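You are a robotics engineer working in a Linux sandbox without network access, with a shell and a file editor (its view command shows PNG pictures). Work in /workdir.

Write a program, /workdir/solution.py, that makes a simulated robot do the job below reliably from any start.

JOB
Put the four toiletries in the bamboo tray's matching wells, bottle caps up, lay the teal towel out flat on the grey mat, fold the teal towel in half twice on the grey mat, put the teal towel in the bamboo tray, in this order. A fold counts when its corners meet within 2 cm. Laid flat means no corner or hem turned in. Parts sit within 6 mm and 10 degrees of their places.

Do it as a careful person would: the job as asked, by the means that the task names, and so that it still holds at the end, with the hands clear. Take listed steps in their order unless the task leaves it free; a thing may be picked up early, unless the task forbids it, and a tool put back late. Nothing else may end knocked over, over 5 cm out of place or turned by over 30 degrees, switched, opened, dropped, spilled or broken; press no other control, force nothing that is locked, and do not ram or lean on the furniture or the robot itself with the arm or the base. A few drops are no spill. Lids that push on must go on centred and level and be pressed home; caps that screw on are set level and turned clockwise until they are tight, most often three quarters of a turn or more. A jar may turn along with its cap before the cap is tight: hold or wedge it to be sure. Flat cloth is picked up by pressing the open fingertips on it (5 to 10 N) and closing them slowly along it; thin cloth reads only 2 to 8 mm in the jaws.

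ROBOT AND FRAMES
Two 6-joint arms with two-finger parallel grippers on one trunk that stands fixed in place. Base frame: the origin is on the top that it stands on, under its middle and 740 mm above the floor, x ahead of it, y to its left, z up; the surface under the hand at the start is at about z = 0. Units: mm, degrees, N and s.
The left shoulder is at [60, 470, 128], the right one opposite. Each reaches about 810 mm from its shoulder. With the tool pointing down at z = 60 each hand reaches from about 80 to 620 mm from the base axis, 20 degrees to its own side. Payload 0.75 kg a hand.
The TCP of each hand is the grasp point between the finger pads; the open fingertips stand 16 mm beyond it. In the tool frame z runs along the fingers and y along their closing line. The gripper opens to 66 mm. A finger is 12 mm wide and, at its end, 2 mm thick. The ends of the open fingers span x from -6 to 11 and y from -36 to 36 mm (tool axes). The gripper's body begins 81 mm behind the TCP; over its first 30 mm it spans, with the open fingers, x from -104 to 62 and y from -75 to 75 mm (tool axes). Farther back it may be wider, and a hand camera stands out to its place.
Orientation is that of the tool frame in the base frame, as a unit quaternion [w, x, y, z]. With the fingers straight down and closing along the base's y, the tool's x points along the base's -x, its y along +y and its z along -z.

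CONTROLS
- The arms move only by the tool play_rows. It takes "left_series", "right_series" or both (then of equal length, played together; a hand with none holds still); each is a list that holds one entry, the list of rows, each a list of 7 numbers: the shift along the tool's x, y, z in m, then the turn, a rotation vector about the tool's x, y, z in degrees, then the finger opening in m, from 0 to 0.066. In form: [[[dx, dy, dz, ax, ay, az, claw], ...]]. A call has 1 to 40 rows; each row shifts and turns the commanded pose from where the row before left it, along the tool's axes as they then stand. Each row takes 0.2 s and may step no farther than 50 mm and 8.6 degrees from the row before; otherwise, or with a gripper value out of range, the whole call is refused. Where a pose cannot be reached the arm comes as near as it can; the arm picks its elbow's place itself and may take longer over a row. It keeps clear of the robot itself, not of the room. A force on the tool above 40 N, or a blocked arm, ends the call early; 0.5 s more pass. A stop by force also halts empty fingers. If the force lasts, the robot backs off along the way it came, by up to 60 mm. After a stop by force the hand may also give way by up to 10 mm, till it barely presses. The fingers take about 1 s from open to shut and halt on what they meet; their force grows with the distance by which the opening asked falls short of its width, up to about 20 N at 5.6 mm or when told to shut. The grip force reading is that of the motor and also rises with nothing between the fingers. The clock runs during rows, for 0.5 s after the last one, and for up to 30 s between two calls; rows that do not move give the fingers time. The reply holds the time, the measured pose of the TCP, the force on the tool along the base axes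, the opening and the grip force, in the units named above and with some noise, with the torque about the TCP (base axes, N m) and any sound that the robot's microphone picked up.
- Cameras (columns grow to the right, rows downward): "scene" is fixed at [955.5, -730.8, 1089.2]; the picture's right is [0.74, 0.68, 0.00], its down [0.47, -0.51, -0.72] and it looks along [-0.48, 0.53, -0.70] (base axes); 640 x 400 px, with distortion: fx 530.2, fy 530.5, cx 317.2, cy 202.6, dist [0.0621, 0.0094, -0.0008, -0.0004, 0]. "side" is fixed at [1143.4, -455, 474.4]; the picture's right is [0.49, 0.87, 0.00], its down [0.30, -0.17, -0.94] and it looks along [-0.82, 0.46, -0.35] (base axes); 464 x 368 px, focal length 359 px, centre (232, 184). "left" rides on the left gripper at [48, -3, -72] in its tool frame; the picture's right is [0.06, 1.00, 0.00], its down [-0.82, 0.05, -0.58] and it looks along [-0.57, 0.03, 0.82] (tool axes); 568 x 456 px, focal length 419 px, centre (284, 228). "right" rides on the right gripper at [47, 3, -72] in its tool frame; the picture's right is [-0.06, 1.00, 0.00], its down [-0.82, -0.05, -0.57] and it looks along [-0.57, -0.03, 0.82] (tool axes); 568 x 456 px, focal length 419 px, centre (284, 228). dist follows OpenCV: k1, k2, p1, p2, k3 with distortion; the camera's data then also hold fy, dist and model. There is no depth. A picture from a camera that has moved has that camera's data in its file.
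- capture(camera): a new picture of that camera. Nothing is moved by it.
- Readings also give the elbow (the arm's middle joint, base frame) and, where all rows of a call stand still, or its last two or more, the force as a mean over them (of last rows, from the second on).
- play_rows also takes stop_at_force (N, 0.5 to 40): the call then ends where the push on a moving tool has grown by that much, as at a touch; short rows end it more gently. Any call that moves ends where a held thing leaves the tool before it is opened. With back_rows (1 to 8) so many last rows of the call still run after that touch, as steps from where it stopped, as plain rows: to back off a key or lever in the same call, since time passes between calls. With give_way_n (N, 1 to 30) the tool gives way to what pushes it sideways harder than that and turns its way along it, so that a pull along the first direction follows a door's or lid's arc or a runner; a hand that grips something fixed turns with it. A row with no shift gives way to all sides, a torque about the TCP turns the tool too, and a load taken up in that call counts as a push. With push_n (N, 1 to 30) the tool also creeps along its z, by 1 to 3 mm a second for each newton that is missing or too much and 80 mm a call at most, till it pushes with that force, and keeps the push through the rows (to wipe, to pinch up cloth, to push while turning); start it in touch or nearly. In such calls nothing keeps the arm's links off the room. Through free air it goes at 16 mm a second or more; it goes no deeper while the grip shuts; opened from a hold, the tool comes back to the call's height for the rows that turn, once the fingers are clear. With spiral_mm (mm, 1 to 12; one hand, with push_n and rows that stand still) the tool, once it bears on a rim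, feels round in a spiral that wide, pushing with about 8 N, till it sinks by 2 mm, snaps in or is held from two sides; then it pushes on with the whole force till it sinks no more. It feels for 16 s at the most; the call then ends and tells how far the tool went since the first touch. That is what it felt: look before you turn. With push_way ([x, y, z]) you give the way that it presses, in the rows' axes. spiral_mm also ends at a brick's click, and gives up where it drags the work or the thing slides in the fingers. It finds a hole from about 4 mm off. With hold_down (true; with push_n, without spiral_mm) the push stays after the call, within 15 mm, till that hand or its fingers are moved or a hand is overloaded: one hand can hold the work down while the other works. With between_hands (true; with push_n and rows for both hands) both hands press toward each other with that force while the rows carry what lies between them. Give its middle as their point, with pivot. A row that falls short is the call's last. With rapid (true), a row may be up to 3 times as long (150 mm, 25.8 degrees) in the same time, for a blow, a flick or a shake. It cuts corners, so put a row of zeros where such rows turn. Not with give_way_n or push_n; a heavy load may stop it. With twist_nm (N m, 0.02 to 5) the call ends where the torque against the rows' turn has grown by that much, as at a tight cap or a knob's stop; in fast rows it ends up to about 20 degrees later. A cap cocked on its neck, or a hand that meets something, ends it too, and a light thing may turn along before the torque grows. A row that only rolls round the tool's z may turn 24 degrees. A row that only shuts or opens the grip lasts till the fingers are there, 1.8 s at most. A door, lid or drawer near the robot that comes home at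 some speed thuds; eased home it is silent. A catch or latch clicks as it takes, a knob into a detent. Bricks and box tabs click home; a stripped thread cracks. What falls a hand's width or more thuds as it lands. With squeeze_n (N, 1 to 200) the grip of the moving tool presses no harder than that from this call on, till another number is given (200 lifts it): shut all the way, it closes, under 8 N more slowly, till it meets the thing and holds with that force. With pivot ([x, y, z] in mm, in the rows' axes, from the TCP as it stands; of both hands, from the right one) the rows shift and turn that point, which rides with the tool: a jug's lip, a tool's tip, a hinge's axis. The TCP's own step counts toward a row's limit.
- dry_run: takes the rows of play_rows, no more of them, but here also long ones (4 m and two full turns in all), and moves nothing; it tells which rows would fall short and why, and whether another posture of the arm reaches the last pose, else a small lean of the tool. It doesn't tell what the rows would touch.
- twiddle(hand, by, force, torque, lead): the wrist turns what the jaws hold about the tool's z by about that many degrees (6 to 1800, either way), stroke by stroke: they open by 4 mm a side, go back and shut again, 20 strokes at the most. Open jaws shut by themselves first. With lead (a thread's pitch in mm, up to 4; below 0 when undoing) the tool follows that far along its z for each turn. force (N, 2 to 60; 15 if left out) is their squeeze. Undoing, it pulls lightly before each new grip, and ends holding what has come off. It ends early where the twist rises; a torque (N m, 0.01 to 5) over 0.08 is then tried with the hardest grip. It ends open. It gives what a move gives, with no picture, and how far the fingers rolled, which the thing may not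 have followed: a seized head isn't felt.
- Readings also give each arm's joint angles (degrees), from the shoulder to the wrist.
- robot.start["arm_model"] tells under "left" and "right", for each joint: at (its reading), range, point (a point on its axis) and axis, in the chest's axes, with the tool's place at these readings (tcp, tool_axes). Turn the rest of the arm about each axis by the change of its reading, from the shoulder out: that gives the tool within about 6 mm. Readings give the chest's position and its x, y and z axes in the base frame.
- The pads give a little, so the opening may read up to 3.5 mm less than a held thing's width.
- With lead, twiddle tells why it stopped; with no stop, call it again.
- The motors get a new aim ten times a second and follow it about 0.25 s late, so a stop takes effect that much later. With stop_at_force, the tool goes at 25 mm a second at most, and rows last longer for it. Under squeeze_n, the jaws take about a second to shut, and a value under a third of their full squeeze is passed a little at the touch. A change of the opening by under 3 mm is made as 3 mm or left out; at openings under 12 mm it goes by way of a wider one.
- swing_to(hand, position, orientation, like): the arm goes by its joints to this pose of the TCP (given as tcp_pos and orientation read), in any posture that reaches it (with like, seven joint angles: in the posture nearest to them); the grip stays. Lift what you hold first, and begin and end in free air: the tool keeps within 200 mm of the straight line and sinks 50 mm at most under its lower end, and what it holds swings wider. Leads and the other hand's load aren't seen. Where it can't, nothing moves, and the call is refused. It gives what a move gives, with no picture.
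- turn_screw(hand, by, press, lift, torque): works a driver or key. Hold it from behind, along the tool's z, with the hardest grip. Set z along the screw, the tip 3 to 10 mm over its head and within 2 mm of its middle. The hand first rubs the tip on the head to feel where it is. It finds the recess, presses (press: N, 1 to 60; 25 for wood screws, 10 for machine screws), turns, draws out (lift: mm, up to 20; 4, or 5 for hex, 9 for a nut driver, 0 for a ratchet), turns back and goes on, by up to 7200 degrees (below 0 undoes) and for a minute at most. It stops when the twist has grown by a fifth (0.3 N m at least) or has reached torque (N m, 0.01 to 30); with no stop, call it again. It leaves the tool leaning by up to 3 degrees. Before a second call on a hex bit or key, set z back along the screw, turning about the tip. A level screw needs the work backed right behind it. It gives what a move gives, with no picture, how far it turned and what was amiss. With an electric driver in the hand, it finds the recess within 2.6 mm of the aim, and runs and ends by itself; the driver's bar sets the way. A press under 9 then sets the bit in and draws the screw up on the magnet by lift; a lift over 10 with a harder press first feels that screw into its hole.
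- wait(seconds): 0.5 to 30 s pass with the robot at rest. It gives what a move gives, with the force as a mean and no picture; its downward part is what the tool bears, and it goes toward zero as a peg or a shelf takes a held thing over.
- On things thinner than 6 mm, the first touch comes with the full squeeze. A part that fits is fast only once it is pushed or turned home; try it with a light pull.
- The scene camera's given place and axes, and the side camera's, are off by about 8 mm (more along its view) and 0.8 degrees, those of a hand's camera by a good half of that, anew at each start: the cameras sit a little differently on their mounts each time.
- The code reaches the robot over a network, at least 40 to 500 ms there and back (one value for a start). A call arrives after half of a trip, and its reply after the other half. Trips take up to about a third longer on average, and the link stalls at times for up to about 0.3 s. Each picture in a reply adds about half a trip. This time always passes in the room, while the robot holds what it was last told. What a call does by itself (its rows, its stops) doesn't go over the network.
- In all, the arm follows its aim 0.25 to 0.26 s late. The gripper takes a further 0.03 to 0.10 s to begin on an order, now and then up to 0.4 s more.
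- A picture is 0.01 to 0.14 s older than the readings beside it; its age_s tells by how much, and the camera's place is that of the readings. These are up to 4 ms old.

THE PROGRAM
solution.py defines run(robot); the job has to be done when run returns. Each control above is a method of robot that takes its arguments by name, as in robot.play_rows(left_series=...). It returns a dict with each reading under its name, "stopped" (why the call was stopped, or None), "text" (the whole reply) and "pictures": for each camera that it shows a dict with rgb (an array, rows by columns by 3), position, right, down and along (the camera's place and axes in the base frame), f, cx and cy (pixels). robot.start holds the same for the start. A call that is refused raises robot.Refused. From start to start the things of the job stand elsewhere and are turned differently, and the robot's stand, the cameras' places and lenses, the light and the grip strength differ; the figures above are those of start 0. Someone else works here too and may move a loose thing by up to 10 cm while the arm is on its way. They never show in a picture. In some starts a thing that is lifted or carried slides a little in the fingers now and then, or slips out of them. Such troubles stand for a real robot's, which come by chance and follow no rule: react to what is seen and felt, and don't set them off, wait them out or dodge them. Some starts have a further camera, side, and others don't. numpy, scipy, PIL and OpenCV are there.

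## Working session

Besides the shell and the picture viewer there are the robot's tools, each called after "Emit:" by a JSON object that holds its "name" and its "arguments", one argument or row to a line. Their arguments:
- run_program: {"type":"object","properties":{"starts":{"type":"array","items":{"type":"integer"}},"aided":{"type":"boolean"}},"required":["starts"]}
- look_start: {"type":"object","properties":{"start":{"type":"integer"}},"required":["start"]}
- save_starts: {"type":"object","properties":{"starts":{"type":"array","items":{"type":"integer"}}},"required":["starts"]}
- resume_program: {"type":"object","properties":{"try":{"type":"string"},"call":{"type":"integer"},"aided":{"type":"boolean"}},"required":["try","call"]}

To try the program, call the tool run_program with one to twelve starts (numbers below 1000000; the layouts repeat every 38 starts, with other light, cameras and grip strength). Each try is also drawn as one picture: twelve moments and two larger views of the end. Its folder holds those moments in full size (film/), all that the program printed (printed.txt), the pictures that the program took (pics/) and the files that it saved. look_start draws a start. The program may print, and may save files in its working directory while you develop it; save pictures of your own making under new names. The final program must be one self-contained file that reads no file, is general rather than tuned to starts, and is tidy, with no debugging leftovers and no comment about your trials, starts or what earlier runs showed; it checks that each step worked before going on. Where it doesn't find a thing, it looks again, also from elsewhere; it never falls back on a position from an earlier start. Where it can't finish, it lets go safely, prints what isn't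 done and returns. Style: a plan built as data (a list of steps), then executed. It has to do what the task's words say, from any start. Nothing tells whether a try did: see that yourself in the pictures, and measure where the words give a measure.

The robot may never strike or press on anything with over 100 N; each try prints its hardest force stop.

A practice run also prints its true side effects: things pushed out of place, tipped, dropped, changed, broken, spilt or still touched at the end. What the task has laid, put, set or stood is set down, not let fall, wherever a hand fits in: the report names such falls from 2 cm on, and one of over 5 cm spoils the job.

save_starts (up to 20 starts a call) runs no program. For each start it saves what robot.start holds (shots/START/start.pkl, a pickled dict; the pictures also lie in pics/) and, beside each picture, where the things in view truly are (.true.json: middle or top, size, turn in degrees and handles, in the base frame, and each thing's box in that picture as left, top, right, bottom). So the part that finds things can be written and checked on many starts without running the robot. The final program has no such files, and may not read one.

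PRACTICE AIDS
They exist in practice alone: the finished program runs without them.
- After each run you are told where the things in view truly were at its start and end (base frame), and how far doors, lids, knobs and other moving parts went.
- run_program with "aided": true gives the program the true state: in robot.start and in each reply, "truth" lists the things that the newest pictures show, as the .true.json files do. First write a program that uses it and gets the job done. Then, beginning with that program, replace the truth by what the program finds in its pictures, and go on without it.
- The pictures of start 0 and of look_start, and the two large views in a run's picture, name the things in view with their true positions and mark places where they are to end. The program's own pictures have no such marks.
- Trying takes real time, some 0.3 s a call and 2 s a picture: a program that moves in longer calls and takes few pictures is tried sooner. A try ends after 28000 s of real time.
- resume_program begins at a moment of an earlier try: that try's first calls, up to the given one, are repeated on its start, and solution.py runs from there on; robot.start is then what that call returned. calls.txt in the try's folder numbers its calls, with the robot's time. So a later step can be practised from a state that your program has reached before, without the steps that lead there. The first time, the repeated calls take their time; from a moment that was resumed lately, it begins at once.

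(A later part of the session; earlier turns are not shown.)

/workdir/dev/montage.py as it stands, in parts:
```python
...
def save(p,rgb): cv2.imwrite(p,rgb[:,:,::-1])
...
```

```bash
cd /workdir; cat src/40_survey.py | sed -n 60,170p; python3 - <<'E'
import sys,pickle; sys.path.insert(0,'dev')
import numpy as np
np.set_printoptions(precision=1,suppress=True,linewidth=200)
out=[]
with open('runs/044_start1009/log.pkl','rb') as f:
    while True:
        try: out.append(pickle.load(f))
        except EOFError: break
last=None
for i,(n,kw,d) in enumerate(out):
    if 'state' in d:
        s=np.r_[d['state']['errors']['left'][:6],d['state']['errors']['left'][12:],d['state']['scene']]
        if last is None or np.abs(s-last).max()>0: print(i,s)
        last=s
E
cat dev/off.py | head -50; ls runs/044_start1009/pics | tr '\n' ' '
```

```text
        best = max(best, (score[cell], [*(TABLE_AREA[0] + step * np.array(cell)), yaw]), key=lambda pair: pair[0])
    return np.array(best[1], float), best[0]


class Survey:
    """Finds the mat and the tray and, from their edges in all pictures together, the errors of arms and cameras."""

    def __init__(self, rig):
        self.rig, self.views = rig, []
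        self.mat_place, self.tray_place = np.zeros((2, 3))

    def measure(self):
        """Looks at the mat and the tray from many sides, first from high up, and fits all errors to what is seen."""
        scene = self.rig.look("scene")
        self.views = [scene]
        self.mat_place = best_fit(scene, np.clip(scene.yellow, -0.15, 0.25), MAT_EDGES, 0, range(-20, 21, 2), 7)[0]
        self.adjust([8, 5, 3], with_tray=False)
        for views, reaches in ((HIGH_VIEWS, [60, 30, 15]), (LOW_VIEWS, [30, 15])):
            for places in views:
                self.go_to(places)
                self.views += [self.rig.look(hand) for hand in HANDS]
            self.adjust(reaches, with_tray=False)
            self.find_tray(scene)
            self.adjust([10, 5, 3, 3])
        self.rig.arms["left"].wall = self.tray_place[1] + WALL_BEYOND_TRAY
        self.go_to(ASIDE)

    def go_to(self, places):
        self.rig.move({hand: pose(pointing(yaw, lean), self.mat[:3, 3] + [x, y, z]) for hand, (x, y, z, yaw, lean) in places.items()}, rest=1)

    def is_sound(self):
        """Whether each hand has seen the mat's edges, and the left one the tray's, just where the fit puts them."""
        counts = {("left", "mat"): 0, ("right", "mat"): 0, ("left", "tray"): 0}
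        for view in self.views:
            for name, points, _, _ in self.matches(view, 2, True):
                if (view.camera, name) in counts:
                    counts[view.camera, name] += len(points)
        note("sound", counts)
        return min(counts.values()) > 60

    def find_tray(self, scene):
        wood = np.log(scene.light + 5) * (scene.yellow > 0.1)
        shade = np.where(wood > 0, wood - ndimage.gaussian_filter(wood, 6) / np.maximum(ndimage.gaussian_filter((wood > 0) * 1.0, 6), 0.01), 0)
        self.tray_place = best_fit(scene, np.clip(shade, -0.3, 0.3), TRAY_EDGES, TRAY_RIM, range(-180, 180, 3), 4)[0]

    @property
    def mat(self):
        return flat_pose(*self.mat_place)

    @property
    def tray(self):
        return flat_pose(*self.tray_place)

    def matches(self, view, reach, with_tray):
        """Edge points found in a view, as (frame's name, points in that frame, pixels, normals)."""
        camera, hidden = view.pose, view.fingers
        found = []
        for name, edges, frame, test in [("mat", MAT_EDGES, self.mat, mat_border), ("tray", TRAY_EDGES, self.tray, well_border)][:1 + with_tray]:
            index, pixels, normals = view.find_edges(edges.moved(frame), camera, reach, test, hidden)
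            found.append((name, edges.points[index], pixels, normals))
        if view.arm and view.gap > OPEN - 0.5:
            index, pixels, normals = view.find_edges(FINGER_EDGES, view.arm.mount(), 1.5 * reach, finger_border)
            found.append(("fingers", FINGER_EDGES.points[index], pixels, normals))
        return found

    def adjust(self, reaches, with_tray=True):
        """Matches edges and fits all errors in turn, seeking the edges ever nearer to where they are expected."""
        arms = self.rig.arms
        spread = np.r_[ARM_SPREAD, ARM_SPREAD, SCENE_SPREAD, np.full(6, 1e3)]
        for reach in reaches:
            matched = [(view, self.matches(view, reach if view.arm else min(reach, 3 if self.views[1:] else 8), with_tray)) for view in self.views]

            def misfits(values):
                errors = {"left": values[:18], "right": values[18:36], "scene": values[36:42]}
                frames = {"mat": flat_pose(*values[42:45]), "tray": flat_pose(*values[45:])}
                result = []
                for view, found in matched:
                    camera = view.pose_with(errors[view.camera])
                    for name, points, pixels, normals in found:
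                        if name == "fingers":
                            shown = view.project(points, view.arm.mount(errors[view.camera]))
                        else:
                            shown = view.project(carry(frames[name], points), camera)
                        result.append(np.sum((shown - pixels) * normals, axis=1))
                return np.concatenate(result)

            values = np.r_[arms["left"].errors, arms["right"].errors, self.rig.scene_error, self.mat_place, self.tray_place]
            middle = np.r_[np.zeros(42), values[42:]]
            values = robust_fit(misfits, values, middle, spread, max(0.6, reach / 5))
            arms["left"].errors, arms["right"].errors, self.rig.scene_error, self.mat_place, self.tray_place = np.split(values, [18, 36, 42, 45])


def robust_fit(misfits, values, middle, spread, scale):
    """Gauss-Newton fit that discounts misfits beyond scale and holds the values near their middle."""
    for _ in range(2):
        base = misfits(values)
        slopes = np.column_stack([(misfits(values + 0.01 * axis) - base) / 0.01 for axis in np.eye(len(values))])
        step = np.zeros(len(values))
        for _ in range(8):
            weights = 1 / (1 + ((base + slopes @ step) / scale) ** 2) / (2 * scale) ** 2
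            information = slopes.T @ (slopes * weights[:, None]) + np.diag(spread ** -2.0)
            step = -np.linalg.solve(information, slopes.T @ (weights * base) + (values - middle) / spread ** 2)
        values = values + step
    return values
1 [0. 0. 0. 0. 0. 0. 0. 0. 0. 0. 0. 0. 0. 0. 0. 0. 0. 0.]
2 [ 0.   0.   0.   0.   0.   0.   0.   0.   0.   0.   0.   0.  -0.   3.4  6.2 -0.4  0.2 -0.3]
8 [-0.8 -0.   0.   4.2  1.9 -3.   1.9  2.4  1.  -0.3  0.1  0.   1.4  4.1  9.4 -0.2 -0.6 -1. ]
23 [-1.4 -0.8 -0.   4.3  2.3 -3.9  2.3  2.6 -1.2 -0.1  0.6  0.1  2.2  3.9  9.8 -0.2 -0.5 -1. ]
import sys,pickle,json,glob;sys.path.insert(0,'/workdir/dev')
import sol
from sol import *
from montage import mont,save,label
np.set_printoptions(precision=2,suppress=True,linewidth=200)
class Fake:
    def __init__(s,st): s.start=st
def start(n):
    st=pickle.load(open(f'/workdir/shots/{n}/start.pkl','rb')); th=json.load(open(f'/workdir/shots/{n}/pics/000_scene.true.json'))['things']
    return Rig(Fake(st)),st,th
def truth_of(th):
    m=[t for t in th if t['name']=='grey mat'][0]['top']; t=[t for t in th if 'tray' in t['name'] and 'centre' in t][0]['centre']
    return np.array(m),at_height(t,0)
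def readlog(d):
    out=[]
    with open(d+'/log.pkl','rb') as f:
        while True:
            try: out.append(pickle.load(f))
            except EOFError: return out
KN={'boxed soap':'SOAP','toothpaste carton':'CARTON','little shampoo bottle':'BOTTLE'}
def views_of(run,first=0,cams=('left','right','scene')):
    """(call, View, truth, reply) for each capture; every View has its own rig."""
    L=readlog(run if '/' in run else '/workdir/runs/'+run); out=[]; st0=L[0][2]
    if not all(h in st0.get('pictures',{}) for h in HANDS):
        n0=run.split('start')[-1]; first_run=sorted(glob.glob(f'/workdir/runs/*_start{n0}/log.pkl'))
        st0=next(s for s in (pickle.load(open(f,'rb'))[2] for f in first_run) if all(h in s.get('pictures',{}) for h in HANDS))
    for i,(n,kw,d) in enumerate(L):
        if 'left_orientation' in d: last=d
        if n=='capture' and i>=first and kw['camera'] in cams:
            g=Rig(Fake(st0)); g.take(last)
            if 'state' in d:
                for h in HANDS: g.arms[h].errors=d['state']['errors'][h]
                g.scene_error=d['state']['scene']
            out.append((i,View(g,kw['camera'],d['pictures'][kw['camera']]),d.get('truth'),d))
    return out
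def things_of(truth):
    return [(Thing(getattr(sol,KN[t['name']]),flat_pose(*t['centre'][:2],t['yaw']+90)),t) for t in truth or [] if t['name'] in KN and 'centre' in t]
def load_corner(f):
    d=pickle.load(open(f,'rb')); vs=[]
    for cam,r,last in d['views']:
        g=Rig(Fake(d['start'])); g.take(last)
        for h in HANDS: g.arms[h].errors=r['state']['errors'][h]
        g.scene_error=r['state']['scene']; vs.append(View(g,cam,r['pictures'][cam]))
    d['views']=vs; return d
000_left.json 000_left.png 000_right.json 000_right.png 000_scene.json 000_scene.png 000_side.json 000_side.png 001_scene.json 001_scene.png 003_left.json 003_left.png 004_right.json 004_right.png 007_left.json 007_left.png 008_right.json 008_right.png 010_left.json 010_left.png 011_right.json 011_right.png 014_left.json 014_left.png 015_right.json 015_right.png 017_left.json 017_left.png 019_right.json 019_right.png 021_left.json 021_left.png 022_right.json 022_right.png 025_left.json 025_left.png 026_right.json 026_right.png 030_left.json 030_left.png 032_left.json 032_left.png 034_left.json 034_left.png 037_left.json 037_left.png 039_left.json 039_left.png 042_left.json 042_left.png 044_left.json 044_left.png 047_left.json 047_left.png 049_left.json 049_left.png 051_left.json 051_left.png 054_left.json 054_left.png 
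```

View /workdir/runs/044_start1009/film.png

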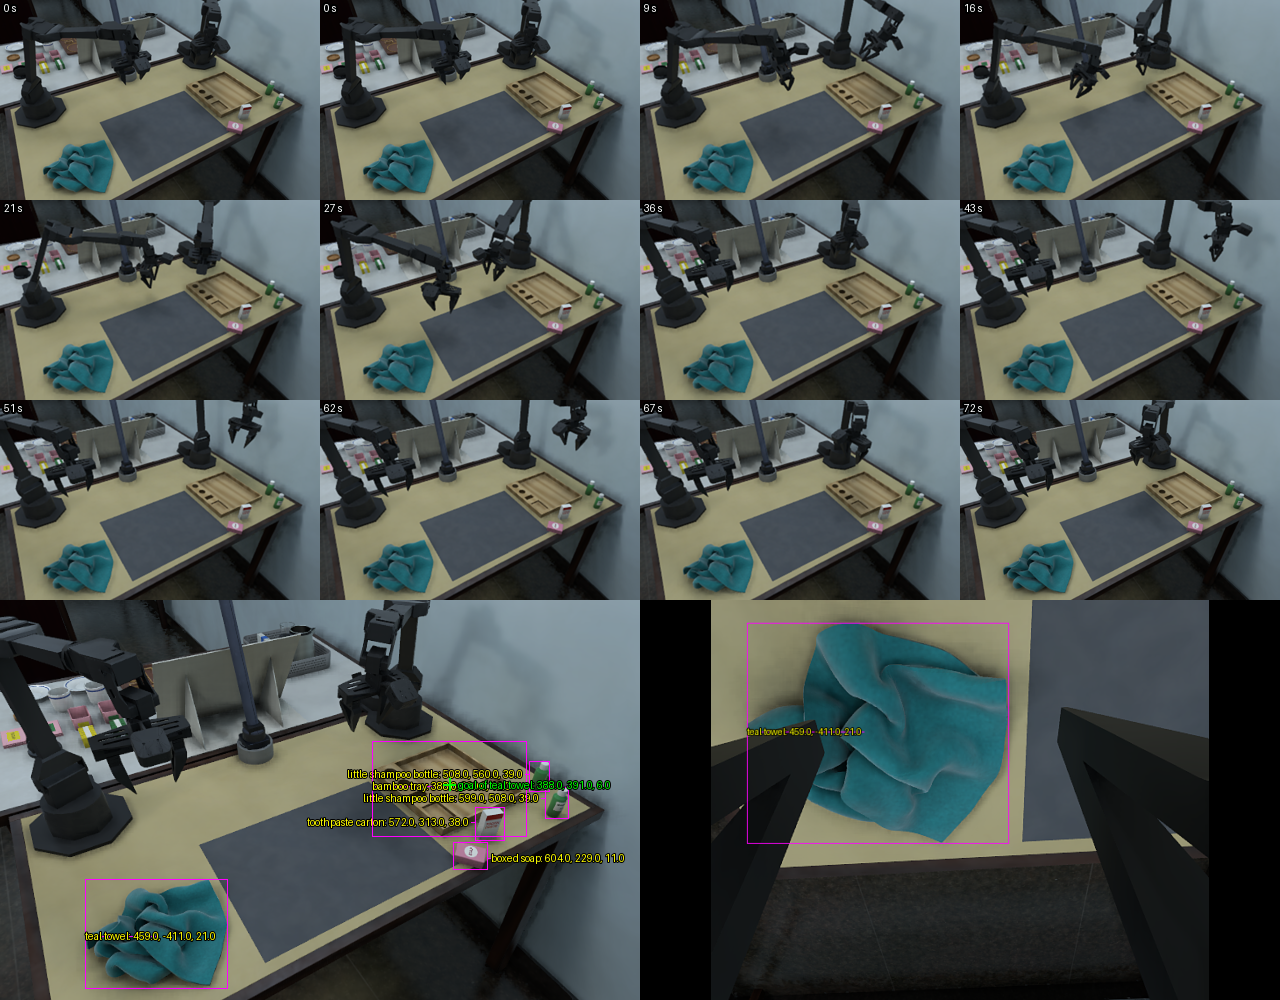

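```bash
cd /workdir; cat runs/044_start1009/dbg.txt | cut -c1-200 | head -30; cat src/30_view.py | sed -n 20,140p; sed -n 1,75p src/55_see_things.py; python3 - <<'E'
from PIL import Image
import os
d='runs/044_start1009/pics/'
fs=sorted(f for f in os.listdir(d) if f.endswith('left.png'))[2:]
im=Image.new('RGB',(5*360,4*290))
for i,f in enumerate(fs[:20]): im.paste(Image.open(d+f).resize((360,290)),(i%5*360,i//5*290))
im.save('view/a.png')
E
```

```text
[33 46s] follow [-0.   0.1] 269
[33 46s]   cand shampoo False [596.2 509.5  38.9] 1.0 0.58
[33 46s]   cand shampoo False [504.2 561.3  39.1] 1.0 0.5
[33 46s]   cand shampoo False [503.1 516.3  38.9] 1.0 0.21
[33 46s]   cand soap False [601.1 230.1  11.3] 1.0 0.29
[33 46s]   cand toothpaste False [434.9 259.4  43.4] 1.0 0.6
[33 46s]   cand toothpaste False [567.4 313.9  37.6] 1.0 0.58
[33 46s]   cand toothpaste False [570.  225.8  37.1] 1.0 0.42
[33 46s]   cand toothpaste False [419.  259.4  61.5] 1.0 0.38
[45 71s] follow [-0.5 -0.4] 701
[45 71s]   cand shampoo False [595.5 509.8  39.2] 1.0 0.62
[45 71s]   cand shampoo False [503.5 560.4  40.1] 1.0 0.48
[45 71s]   cand shampoo False [592.2 505.8  39. ] 1.0 0.47
[45 71s]   cand shampoo False [502.6 515.3  39.1] 1.0 0.17
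[45 71s]   cand soap False [601.1 229.8  11.4] 1.0 0.33
[45 71s]   cand soap False [583.2 240.6  11.5] 1.0 0.15
[45 71s]   cand soap False [589.8 231.4  11.6] 1.0 0.13
[45 71s]   cand toothpaste False [567.5 313.8  37.6] 1.0 0.58
[45 71s]   cand toothpaste False [490.1 336.9  62.6] 1.0 0.27
[45 71s]   cand toothpaste False [472.5 364.1  43.7] 1.0 0.24
[45 71s]   cand shampoo True [615.7 521.3  17.5] 0.07 0.48
[45 71s]   cand shampoo True [524.7 574.   14.4] -0.09 0.37
[45 71s]   cand soap True [602.  227.2  12.9] 0.94 0.34
[45 71s]   cand toothpaste True [577.5 330.1  19.7] -0.09 0.48
[45 71s] Traceback (most recent call last):
  File "solution.py", line 2206, in run
    plan=make_plan(g); T=plan[1].act.__self__; sv=T.survey; sv.measure(); T.find()
                                                                          ~~~~~~^^
  File "solution.py", line 1120, in find
    raise Failed("not found: " + ", ".join(kind.name for kind in KINDS if self.missing(kind)))


BODY_PIECES = [box_points([-104, -75, -111], [62, 75, -81], 19), box_points([26, -24, -100], [74, 24, -54], 16),
               box_points([-45, -45, -240], [45, 45, -111], 45)]


def limb_points(arm):
    """Clouds of points whose hulls hold an arm."""
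    elbow, wrist, _ = arm.links(arm.joints)
    ball = box_points([-55] * 3, [55] * 3, 110)
    hand = [carry(arm.pose, piece) for piece in finger_pieces(arm.gap) + BODY_PIECES]
    return hand + [np.r_[ball + elbow, ball + end] for end in (wrist, arm.shoulder)]


def given_camera_pose(picture):
    axes = np.column_stack([picture["right"], picture["down"], picture["along"]])
    return pose(Rotation.from_matrix(axes).as_matrix(), picture["position"])


def sample(image, pixels, order=1):
    return ndimage.map_coordinates(image, [pixels[..., 1], pixels[..., 0]], order=order, mode="nearest")


class View:
    """A picture without lens distortion, its colour measures and the way to its camera's true pose."""

    def __init__(self, rig, camera, picture):
        self.rig, self.camera = rig, camera
        self.arm = rig.arms.get(camera)
        self.given_pose = given_camera_pose(picture)
        self.focal = np.array([picture["f"], picture.get("fy", picture["f"])])
        self.centre = np.array([picture["cx"], picture["cy"]]) - 0.5
        rgb = np.asarray(picture["rgb"], np.float32)
        if "dist" in picture:
            lens = np.array([[self.focal[0], 0, self.centre[0]], [0, self.focal[1], self.centre[1]], [0, 0, 1]])
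            rgb = cv2.undistort(rgb, lens, np.asarray(picture["dist"], float))
        self.rgb = cv2.GaussianBlur(rgb, (0, 0), 0.7)
        red, green, blue = np.moveaxis(self.rgb, 2, 0)
        self.light = self.rgb.mean(axis=2)
        self.yellow = ((red + green) / 2 - blue) / (self.light + 10)
        self.red = (red - green) / (self.light + 10)
        self.size = np.array(self.light.shape[::-1])
        self.tones = np.stack([np.log(self.light + 10), 1.5 * self.yellow, 1.5 * self.red], axis=-1)
        self.paint = {"pink": (self.red > 0.18) & (self.yellow < 0.5 * self.red) & (self.light > 40),
                      "red": (self.red > 0.5) & (self.yellow > 0.4 * self.red) & (self.light > 20),
                      "green": (self.red < -0.25) & (self.yellow > -0.06) & (self.light > 20),
                      "glossy": (self.red < 0.2) & (self.yellow > -0.15) & (self.light > 15),
                      "white": (np.abs(self.red) < 0.18) & (self.yellow < 0.16) & (self.light > 40)}
        self.limbs = [cloud for arm in rig.arms.values() if arm is not self.arm for cloud in limb_points(arm)]
        if self.arm:
            self.joints, self.gap = self.arm.joints.copy(), self.arm.gap

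    def pose_with(self, errors):
        if self.arm:
            return self.arm.true_pose(self.joints, errors) @ self.arm.mount(errors)
        return self.given_pose @ nudge(errors)

    @property
    def pose(self):
        return self.pose_with(self.arm.errors if self.arm else self.rig.scene_error)

    def project(self, points, camera=None):
        local = carry(inverse(self.pose if camera is None else camera), points)
        return local[..., :2] / np.maximum(local[..., 2:], 1.0) * self.focal + self.centre

    def ground(self, pixels, z=0.0):
        """Where the rays of pixels meet the level z."""
        camera = self.pose
        flat = (np.asarray(pixels, float) - self.centre) / self.focal
        rays = np.concatenate([flat, np.ones_like(flat[..., :1])], axis=-1) @ camera[:3, :3].T
        return camera[:3, 3] + rays * ((z - camera[2, 3]) / np.minimum(rays[..., 2:], -1e-3))

    def inside(self, pixels, margin=2):
        return np.all((pixels >= margin) & (pixels <= self.size - 1 - margin), axis=-1)

    def top_view(self, image, low, high, step, z=0.0):
        """A measure of this picture laid out on a level grid: rows run along x, columns along y; nan where unseen."""
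        x, y = np.meshgrid(np.arange(low[0], high[0], step), np.arange(low[1], high[1], step), indexing="ij")
        pixels = self.project(np.stack([x, y, np.full_like(x, z, float)], axis=-1))
        return np.where(self.inside(pixels), sample(image, pixels), np.nan)

    def cover(self, clouds, margin=4):
        """True where the hulls of these clouds of points are in the picture."""
        mask = np.zeros(self.light.shape, np.uint8)
        for cloud in clouds:
            if carry(inverse(self.pose), cloud)[:, 2].min() > 5:
                cv2.fillConvexPoly(mask, cv2.convexHull(np.clip(self.project(cloud), -5000, 5000).round().astype(np.int32)), 1)
        return cv2.dilate(mask, np.ones((2 * margin + 1, 2 * margin + 1))) > 0

    def at(self, image, pixels):
        """The image's values at the nearest pixels."""
        cells = np.clip(np.rint(pixels), 0, self.size - 1).astype(int)
        return image[cells[..., 1], cells[..., 0]]

    @cached_property
    def fingers(self):
        """True where the camera's own fingers hide the room."""
        mask = np.zeros(self.light.shape, np.uint8)
        if self.arm:
            for piece in finger_pieces(self.gap):
                corners = self.project(piece, self.arm.mount())
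                cv2.fillConvexPoly(mask, cv2.convexHull(np.clip(corners, -5000, 5000).round().astype(np.int32)), 1)
        return cv2.dilate(mask, np.ones((9, 9))) > 0

    def find_edges(self, edges, camera, reach, test, hidden=None):
        """Seeks each edge point across its edge, up to reach pixels away, where test(inner, outer) holds.

        Gives the indices of the points found, their pixels and the edges' normals in the picture.
        """
        pixels = self.project(edges.points, camera)
        tangents = self.project(edges.points + 0.5 * edges.tangents, camera) - pixels
        outward = self.project(edges.points + 0.5 * edges.outward, camera) - pixels
        normals = unit(tangents[:, ::-1] * [1, -1])
        normals *= np.where(np.sum(normals * outward, axis=1) < 0, -1, 1)[:, None]
        steps = np.arange(-reach - 3, reach + 3.01, 0.5)
        lines = pixels[:, None] + normals[:, None] * steps[None, :, None]
        usable = self.inside(lines, 1) & (carry(inverse(camera), edges.points)[:, 2:] > 20)
        if hidden is not None:
            usable &= sample(hidden.astype(np.uint8), lines, 0) == 0
        colours = np.stack([sample(image, lines) for image in (self.light, self.yellow, self.red)])
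        count = len(steps) - 12


# ---------------------------------------------------------------- toiletries in pictures

@dataclass
class Contour:
    """A stretch of a thing's outline in one view: points in the thing's frame, the way out in the picture, the colour inside."""
    view: View
    points: np.ndarray
    normals: np.ndarray
    paint: np.ndarray
    hidden: np.ndarray

    def contrast(self, pixels, width):
        """How well edges at these pixels fit the thing, from 0 to 1, and whether they can be seen."""
        inner, outer = pixels - width * self.normals, pixels + width * self.normals
        step = length(self.view.at(self.view.tones, inner) - self.view.at(self.view.tones, outer))
        seen = self.view.inside(outer, 0) & ~self.view.at(self.hidden, pixels)
        return np.minimum(step / 0.3, 1) * self.view.at(self.paint, inner) * seen, seen

    def edges(self, frame, reach):
        """The sharpest edge across each point: the indices of the points that have one, and its pixels."""
        pixels = self.view.project(carry(frame, self.points))
        steps = np.arange(-reach - 1.5, reach + 1.51, 0.5)
        lines = pixels + self.normals * steps[:, None, None]
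        tones = np.stack([sample(self.view.tones[..., k], lines) for k in range(3)], axis=-1)
        slope = length(tones[4:] - tones[:-4])
        fitting = self.contrast(lines[3:-3], 2.5)[0] > 0.25
        peaks = slope[1:-1] * fitting * (slope[1:-1] >= np.maximum(slope[:-2], slope[2:]))
        best = np.argmax(np.minimum(peaks, 0.25) / (1 + (steps[3:-3, None] / reach) ** 2), axis=0)
        index = np.arange(len(pixels))
        before, peak, after = (slope[best + k, index] for k in range(3))
        offset = steps[best + 3] + 0.25 * (before - after) / np.minimum(before - 2 * peak + after, -1e-6)
        found = peaks[best, index] > 0.06
        return index[found], (pixels + self.normals * offset[:, None])[found]


def contours(kind, frame, view, others=(), count=60):
    """The outlines of a thing's parts in a view, leaving out what a part in front or another thing covers."""
    camera = view.pose
    if carry(inverse(camera), frame[:3, 3])[2] < 20:
        return []
    nearer = [thing for thing in others if length(thing.middle - camera[:3, 3]) < length(Thing(kind, frame).middle - camera[:3, 3])]
    aside = np.abs(carry(view.arm.mount() @ inverse(camera) @ frame, kind.parts[-1][0])[:, 1]).max() > view.gap / 2 + 6
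    hidden = view.fingers & aside | view.cover([carry(thing.pose, thing.outline()) for thing in nearer])
    sunk = abs(frame[2, 3] - kind.floor) < 3.5 and frame[2, 2] > 0.98
    result, front = [], None
    from_above = carry(inverse(frame), camera[:3, 3])[2] > kind.size[2] + 10
    for points, colours in kind.parts if from_above or kind.round else kind.parts[-1:]:
        pixels = view.project(carry(frame, points), camera).astype(np.float32)
        ring = cv2.convexHull(pixels, returnPoints=False)[:, 0]
        ring = np.r_[ring, ring[0]]
        sides = np.diff(pixels[ring], axis=0)
        run = np.r_[0, np.cumsum(length(sides))]
        marks = (np.arange(count) + 0.5) / count * run[-1]
        spots = np.column_stack([np.interp(marks, run, column) for column in points[ring].T])
        normals = unit(sides[np.searchsorted(run, marks) - 1, ::-1] * [1, -1])
        shown = np.array([front is None or cv2.pointPolygonTest(front, pixel.tolist(), True) < -3
                          for pixel in view.project(carry(frame, spots), camera)])
        if sunk:
            shown &= carry(frame, spots)[:, 2] > TRAY_RIM
        result.append(Contour(view, spots[shown], normals[shown], np.any([view.paint[colour] for colour in colours], axis=0), hidden))
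        front = pixels[ring]
    return result


def match(kind, frame, views, shifts, width, others=()):
    """For each shift of a thing, the share of its outline that the views bear out, less when little of it is in sight."""
    total, seen = np.zeros(len(shifts)), np.zeros(len(shifts))
    for view in views:
        for contour in contours(kind, frame, view, others):
            fit, sight = contour.contrast(view.project(carry(frame, contour.points) + shifts[:, None]), width)
            total, seen = total + fit.sum(axis=1), seen + sight.sum(axis=1)
    return total / np.maximum(seen, 20 + 20 * len(kind.parts))
```

View /workdir/view/a.png

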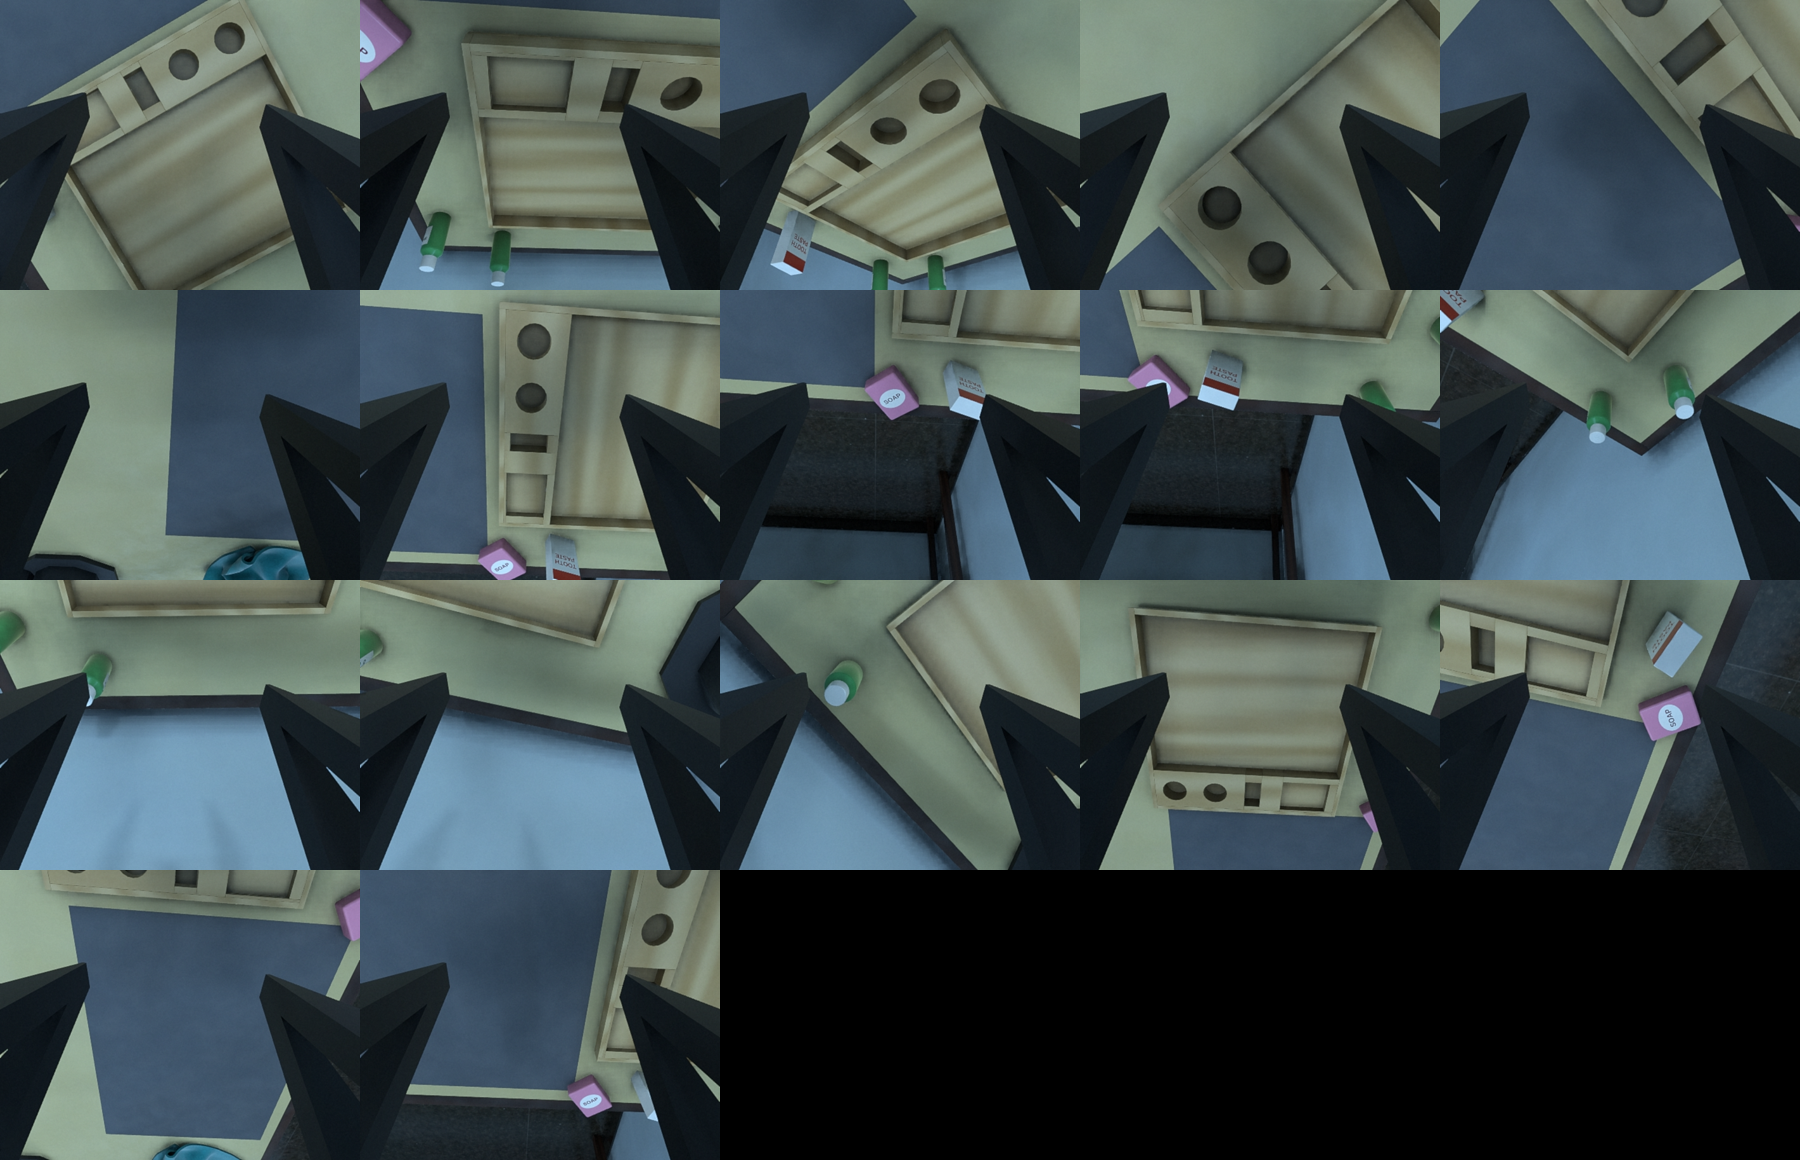

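```bash
cd /workdir; ls; wc -l src/*; cat src/30_view.py
```

```text
dev
pics
runs
shots
sol_v1.py
sol_v2.py
solution.py
src
src_029
src_033
src_035
src_038
src_040
src_v1
src_v2
start0
view
   104 src/10_head.py
   246 src/20_arm.py
   188 src/30_view.py
   163 src/40_survey.py
   123 src/50_things.py
   183 src/55_see_things.py
   388 src/60_toiletries.py
   141 src/70_see_towel.py
   247 src/80_cloth.py
   251 src/85_towel.py
    64 src/90_plan.py
  2098 total


# ---------------------------------------------------------------- pictures

FINGER_PIECES = [np.array([[x, y, z] for z, xs, ys in piece for x in xs for y in ys], float) for piece in (
    [(16, (-2, 10), (0, 2)), (-24, (-8, 19), (0, 14)), (-52, (-13, 24), (0, 24))],
    [(-42, (-30, 24), (2, 45)), (-60, (-60, 24), (2, 45))])]


def box_points(low, high, step):
    """Points all over the faces of a box."""
    axes = [np.linspace(a, b, int(np.ceil((b - a) / step)) + 1) for a, b in zip(low, high)]
    points = np.stack(np.meshgrid(*axes), axis=-1).reshape(-1, 3)
    return points[np.any((points == low) | (points == high), axis=1)]


def finger_pieces(gap):
    """The convex pieces of both fingers, in the tool frame."""
    return [(piece + [0, gap / 2, 0]) * [1, side, 1] for side in (-1, 1) for piece in FINGER_PIECES]


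BODY_PIECES = [box_points([-104, -75, -111], [62, 75, -81], 19), box_points([26, -24, -100], [74, 24, -54], 16),
               box_points([-45, -45, -240], [45, 45, -111], 45)]


def limb_points(arm):
    """Clouds of points whose hulls hold an arm."""
    elbow, wrist, _ = arm.links(arm.joints)
    ball = box_points([-55] * 3, [55] * 3, 110)
    hand = [carry(arm.pose, piece) for piece in finger_pieces(arm.gap) + BODY_PIECES]
    return hand + [np.r_[ball + elbow, ball + end] for end in (wrist, arm.shoulder)]


def given_camera_pose(picture):
    axes = np.column_stack([picture["right"], picture["down"], picture["along"]])
    return pose(Rotation.from_matrix(axes).as_matrix(), picture["position"])


def sample(image, pixels, order=1):
    return ndimage.map_coordinates(image, [pixels[..., 1], pixels[..., 0]], order=order, mode="nearest")


class View:
    """A picture without lens distortion, its colour measures and the way to its camera's true pose."""

    def __init__(self, rig, camera, picture):
        self.rig, self.camera = rig, camera
        self.arm = rig.arms.get(camera)
        self.given_pose = given_camera_pose(picture)
        self.focal = np.array([picture["f"], picture.get("fy", picture["f"])])
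        self.centre = np.array([picture["cx"], picture["cy"]]) - 0.5
        rgb = np.asarray(picture["rgb"], np.float32)
        if "dist" in picture:
            lens = np.array([[self.focal[0], 0, self.centre[0]], [0, self.focal[1], self.centre[1]], [0, 0, 1]])
            rgb = cv2.undistort(rgb, lens, np.asarray(picture["dist"], float))
        self.rgb = cv2.GaussianBlur(rgb, (0, 0), 0.7)
        red, green, blue = np.moveaxis(self.rgb, 2, 0)
        self.light = self.rgb.mean(axis=2)
        self.yellow = ((red + green) / 2 - blue) / (self.light + 10)
        self.red = (red - green) / (self.light + 10)
        self.size = np.array(self.light.shape[::-1])
        self.tones = np.stack([np.log(self.light + 10), 1.5 * self.yellow, 1.5 * self.red], axis=-1)
        self.paint = {"pink": (self.red > 0.18) & (self.yellow < 0.5 * self.red) & (self.light > 40),
                      "red": (self.red > 0.5) & (self.yellow > 0.4 * self.red) & (self.light > 20),
                      "green": (self.red < -0.25) & (self.yellow > -0.06) & (self.light > 20),
                      "glossy": (self.red < 0.2) & (self.yellow > -0.15) & (self.light > 15),
                      "white": (np.abs(self.red) < 0.18) & (self.yellow < 0.16) & (self.light > 40)}
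        self.limbs = [cloud for arm in rig.arms.values() if arm is not self.arm for cloud in limb_points(arm)]
        if self.arm:
            self.joints, self.gap = self.arm.joints.copy(), self.arm.gap

    def pose_with(self, errors):
        if self.arm:
            return self.arm.true_pose(self.joints, errors) @ self.arm.mount(errors)
        return self.given_pose @ nudge(errors)

    @property
    def pose(self):
        return self.pose_with(self.arm.errors if self.arm else self.rig.scene_error)

    def project(self, points, camera=None):
        local = carry(inverse(self.pose if camera is None else camera), points)
        return local[..., :2] / np.maximum(local[..., 2:], 1.0) * self.focal + self.centre

    def ground(self, pixels, z=0.0):
        """Where the rays of pixels meet the level z."""
        camera = self.pose
        flat = (np.asarray(pixels, float) - self.centre) / self.focal
        rays = np.concatenate([flat, np.ones_like(flat[..., :1])], axis=-1) @ camera[:3, :3].T
        return camera[:3, 3] + rays * ((z - camera[2, 3]) / np.minimum(rays[..., 2:], -1e-3))

    def inside(self, pixels, margin=2):
        return np.all((pixels >= margin) & (pixels <= self.size - 1 - margin), axis=-1)

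    def top_view(self, image, low, high, step, z=0.0):
        """A measure of this picture laid out on a level grid: rows run along x, columns along y; nan where unseen."""
        x, y = np.meshgrid(np.arange(low[0], high[0], step), np.arange(low[1], high[1], step), indexing="ij")
        pixels = self.project(np.stack([x, y, np.full_like(x, z, float)], axis=-1))
        return np.where(self.inside(pixels), sample(image, pixels), np.nan)

    def cover(self, clouds, margin=4):
        """True where the hulls of these clouds of points are in the picture."""
        mask = np.zeros(self.light.shape, np.uint8)
        for cloud in clouds:
            if carry(inverse(self.pose), cloud)[:, 2].min() > 5:
                cv2.fillConvexPoly(mask, cv2.convexHull(np.clip(self.project(cloud), -5000, 5000).round().astype(np.int32)), 1)
        return cv2.dilate(mask, np.ones((2 * margin + 1, 2 * margin + 1))) > 0

    def at(self, image, pixels):
        """The image's values at the nearest pixels."""
        cells = np.clip(np.rint(pixels), 0, self.size - 1).astype(int)
        return image[cells[..., 1], cells[..., 0]]

    @cached_property
    def fingers(self):
        """True where the camera's own fingers hide the room."""
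        mask = np.zeros(self.light.shape, np.uint8)
        if self.arm:
            for piece in finger_pieces(self.gap):
                corners = self.project(piece, self.arm.mount())
                cv2.fillConvexPoly(mask, cv2.convexHull(np.clip(corners, -5000, 5000).round().astype(np.int32)), 1)
        return cv2.dilate(mask, np.ones((9, 9))) > 0

    def find_edges(self, edges, camera, reach, test, hidden=None):
        """Seeks each edge point across its edge, up to reach pixels away, where test(inner, outer) holds.

        Gives the indices of the points found, their pixels and the edges' normals in the picture.
        """
        pixels = self.project(edges.points, camera)
        tangents = self.project(edges.points + 0.5 * edges.tangents, camera) - pixels
        outward = self.project(edges.points + 0.5 * edges.outward, camera) - pixels
        normals = unit(tangents[:, ::-1] * [1, -1])
        normals *= np.where(np.sum(normals * outward, axis=1) < 0, -1, 1)[:, None]
        steps = np.arange(-reach - 3, reach + 3.01, 0.5)
        lines = pixels[:, None] + normals[:, None] * steps[None, :, None]
        usable = self.inside(lines, 1) & (carry(inverse(camera), edges.points)[:, 2:] > 20)
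        if hidden is not None:
            usable &= sample(hidden.astype(np.uint8), lines, 0) == 0
        colours = np.stack([sample(image, lines) for image in (self.light, self.yellow, self.red)])
        count = len(steps) - 12
        inner, outer = (Colour(*colours[:, :, first:first + count]) for first in (1, 11))
        slope = (colours[0, :, 7:7 + count] - colours[0, :, 5:5 + count]) * np.sign(outer.light - inner.light)
        strength = slope * (test(inner, outer) & usable[:, :count] & usable[:, 12:])
        index, best = np.arange(len(pixels)), np.clip(np.argmax(strength, axis=1), 1, count - 2)
        before, peak, after = (slope[index, best + k] for k in (-1, 0, 1))
        found = (strength[index, best] > 3) & (peak >= np.maximum(before, after))
        offset = steps[best + 6] + 0.25 * (before - after) / np.minimum(before - 2 * peak + after, -1e-6)
        return index[found], (pixels + normals * offset[:, None])[found], normals[found]


@dataclass
class Colour:
    light: np.ndarray
    yellow: np.ndarray
    red: np.ndarray


@dataclass
class Edges:
    """Points on the edges of a thing, each with its edge's direction and the way out."""
    points: np.ndarray
    tangents: np.ndarray
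    outward: np.ndarray

    def __add__(self, other):
        return Edges(np.r_[self.points, other.points], np.r_[self.tangents, other.tangents], np.r_[self.outward, other.outward])

    def moved(self, frame):
        return Edges(carry(frame, self.points), self.tangents @ frame[:3, :3].T, self.outward @ frame[:3, :3].T)


def straight_edge(start, end, outward, step):
    start, end = np.array(start, float), np.array(end, float)
    count = max(2, int(length(end - start) / step))
    points = start + (end - start) * ((np.arange(count) + 0.5) / count)[:, None]
    return Edges(points, np.tile(unit(end - start), (count, 1)), np.tile(np.array(outward, float), (count, 1)))


def rectangle_edges(centre, size, step):
    corners = np.add(centre, np.array([[-1, -1, 0], [1, -1, 0], [1, 1, 0], [-1, 1, 0]]) * [size[0] / 2, size[1] / 2, 0])
    sides = [straight_edge(a, b, np.cross(unit(b - a), UP), step) for a, b in zip(corners, np.roll(corners, -1, axis=0))]
    return sum(sides[1:], sides[0])


def circle_edges(centre, radius, count=24):
    outward = np.array([along(angle) for angle in np.arange(count) * 360 / count])
    return Edges(centre + radius * outward, np.cross(UP, outward), outward)
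```

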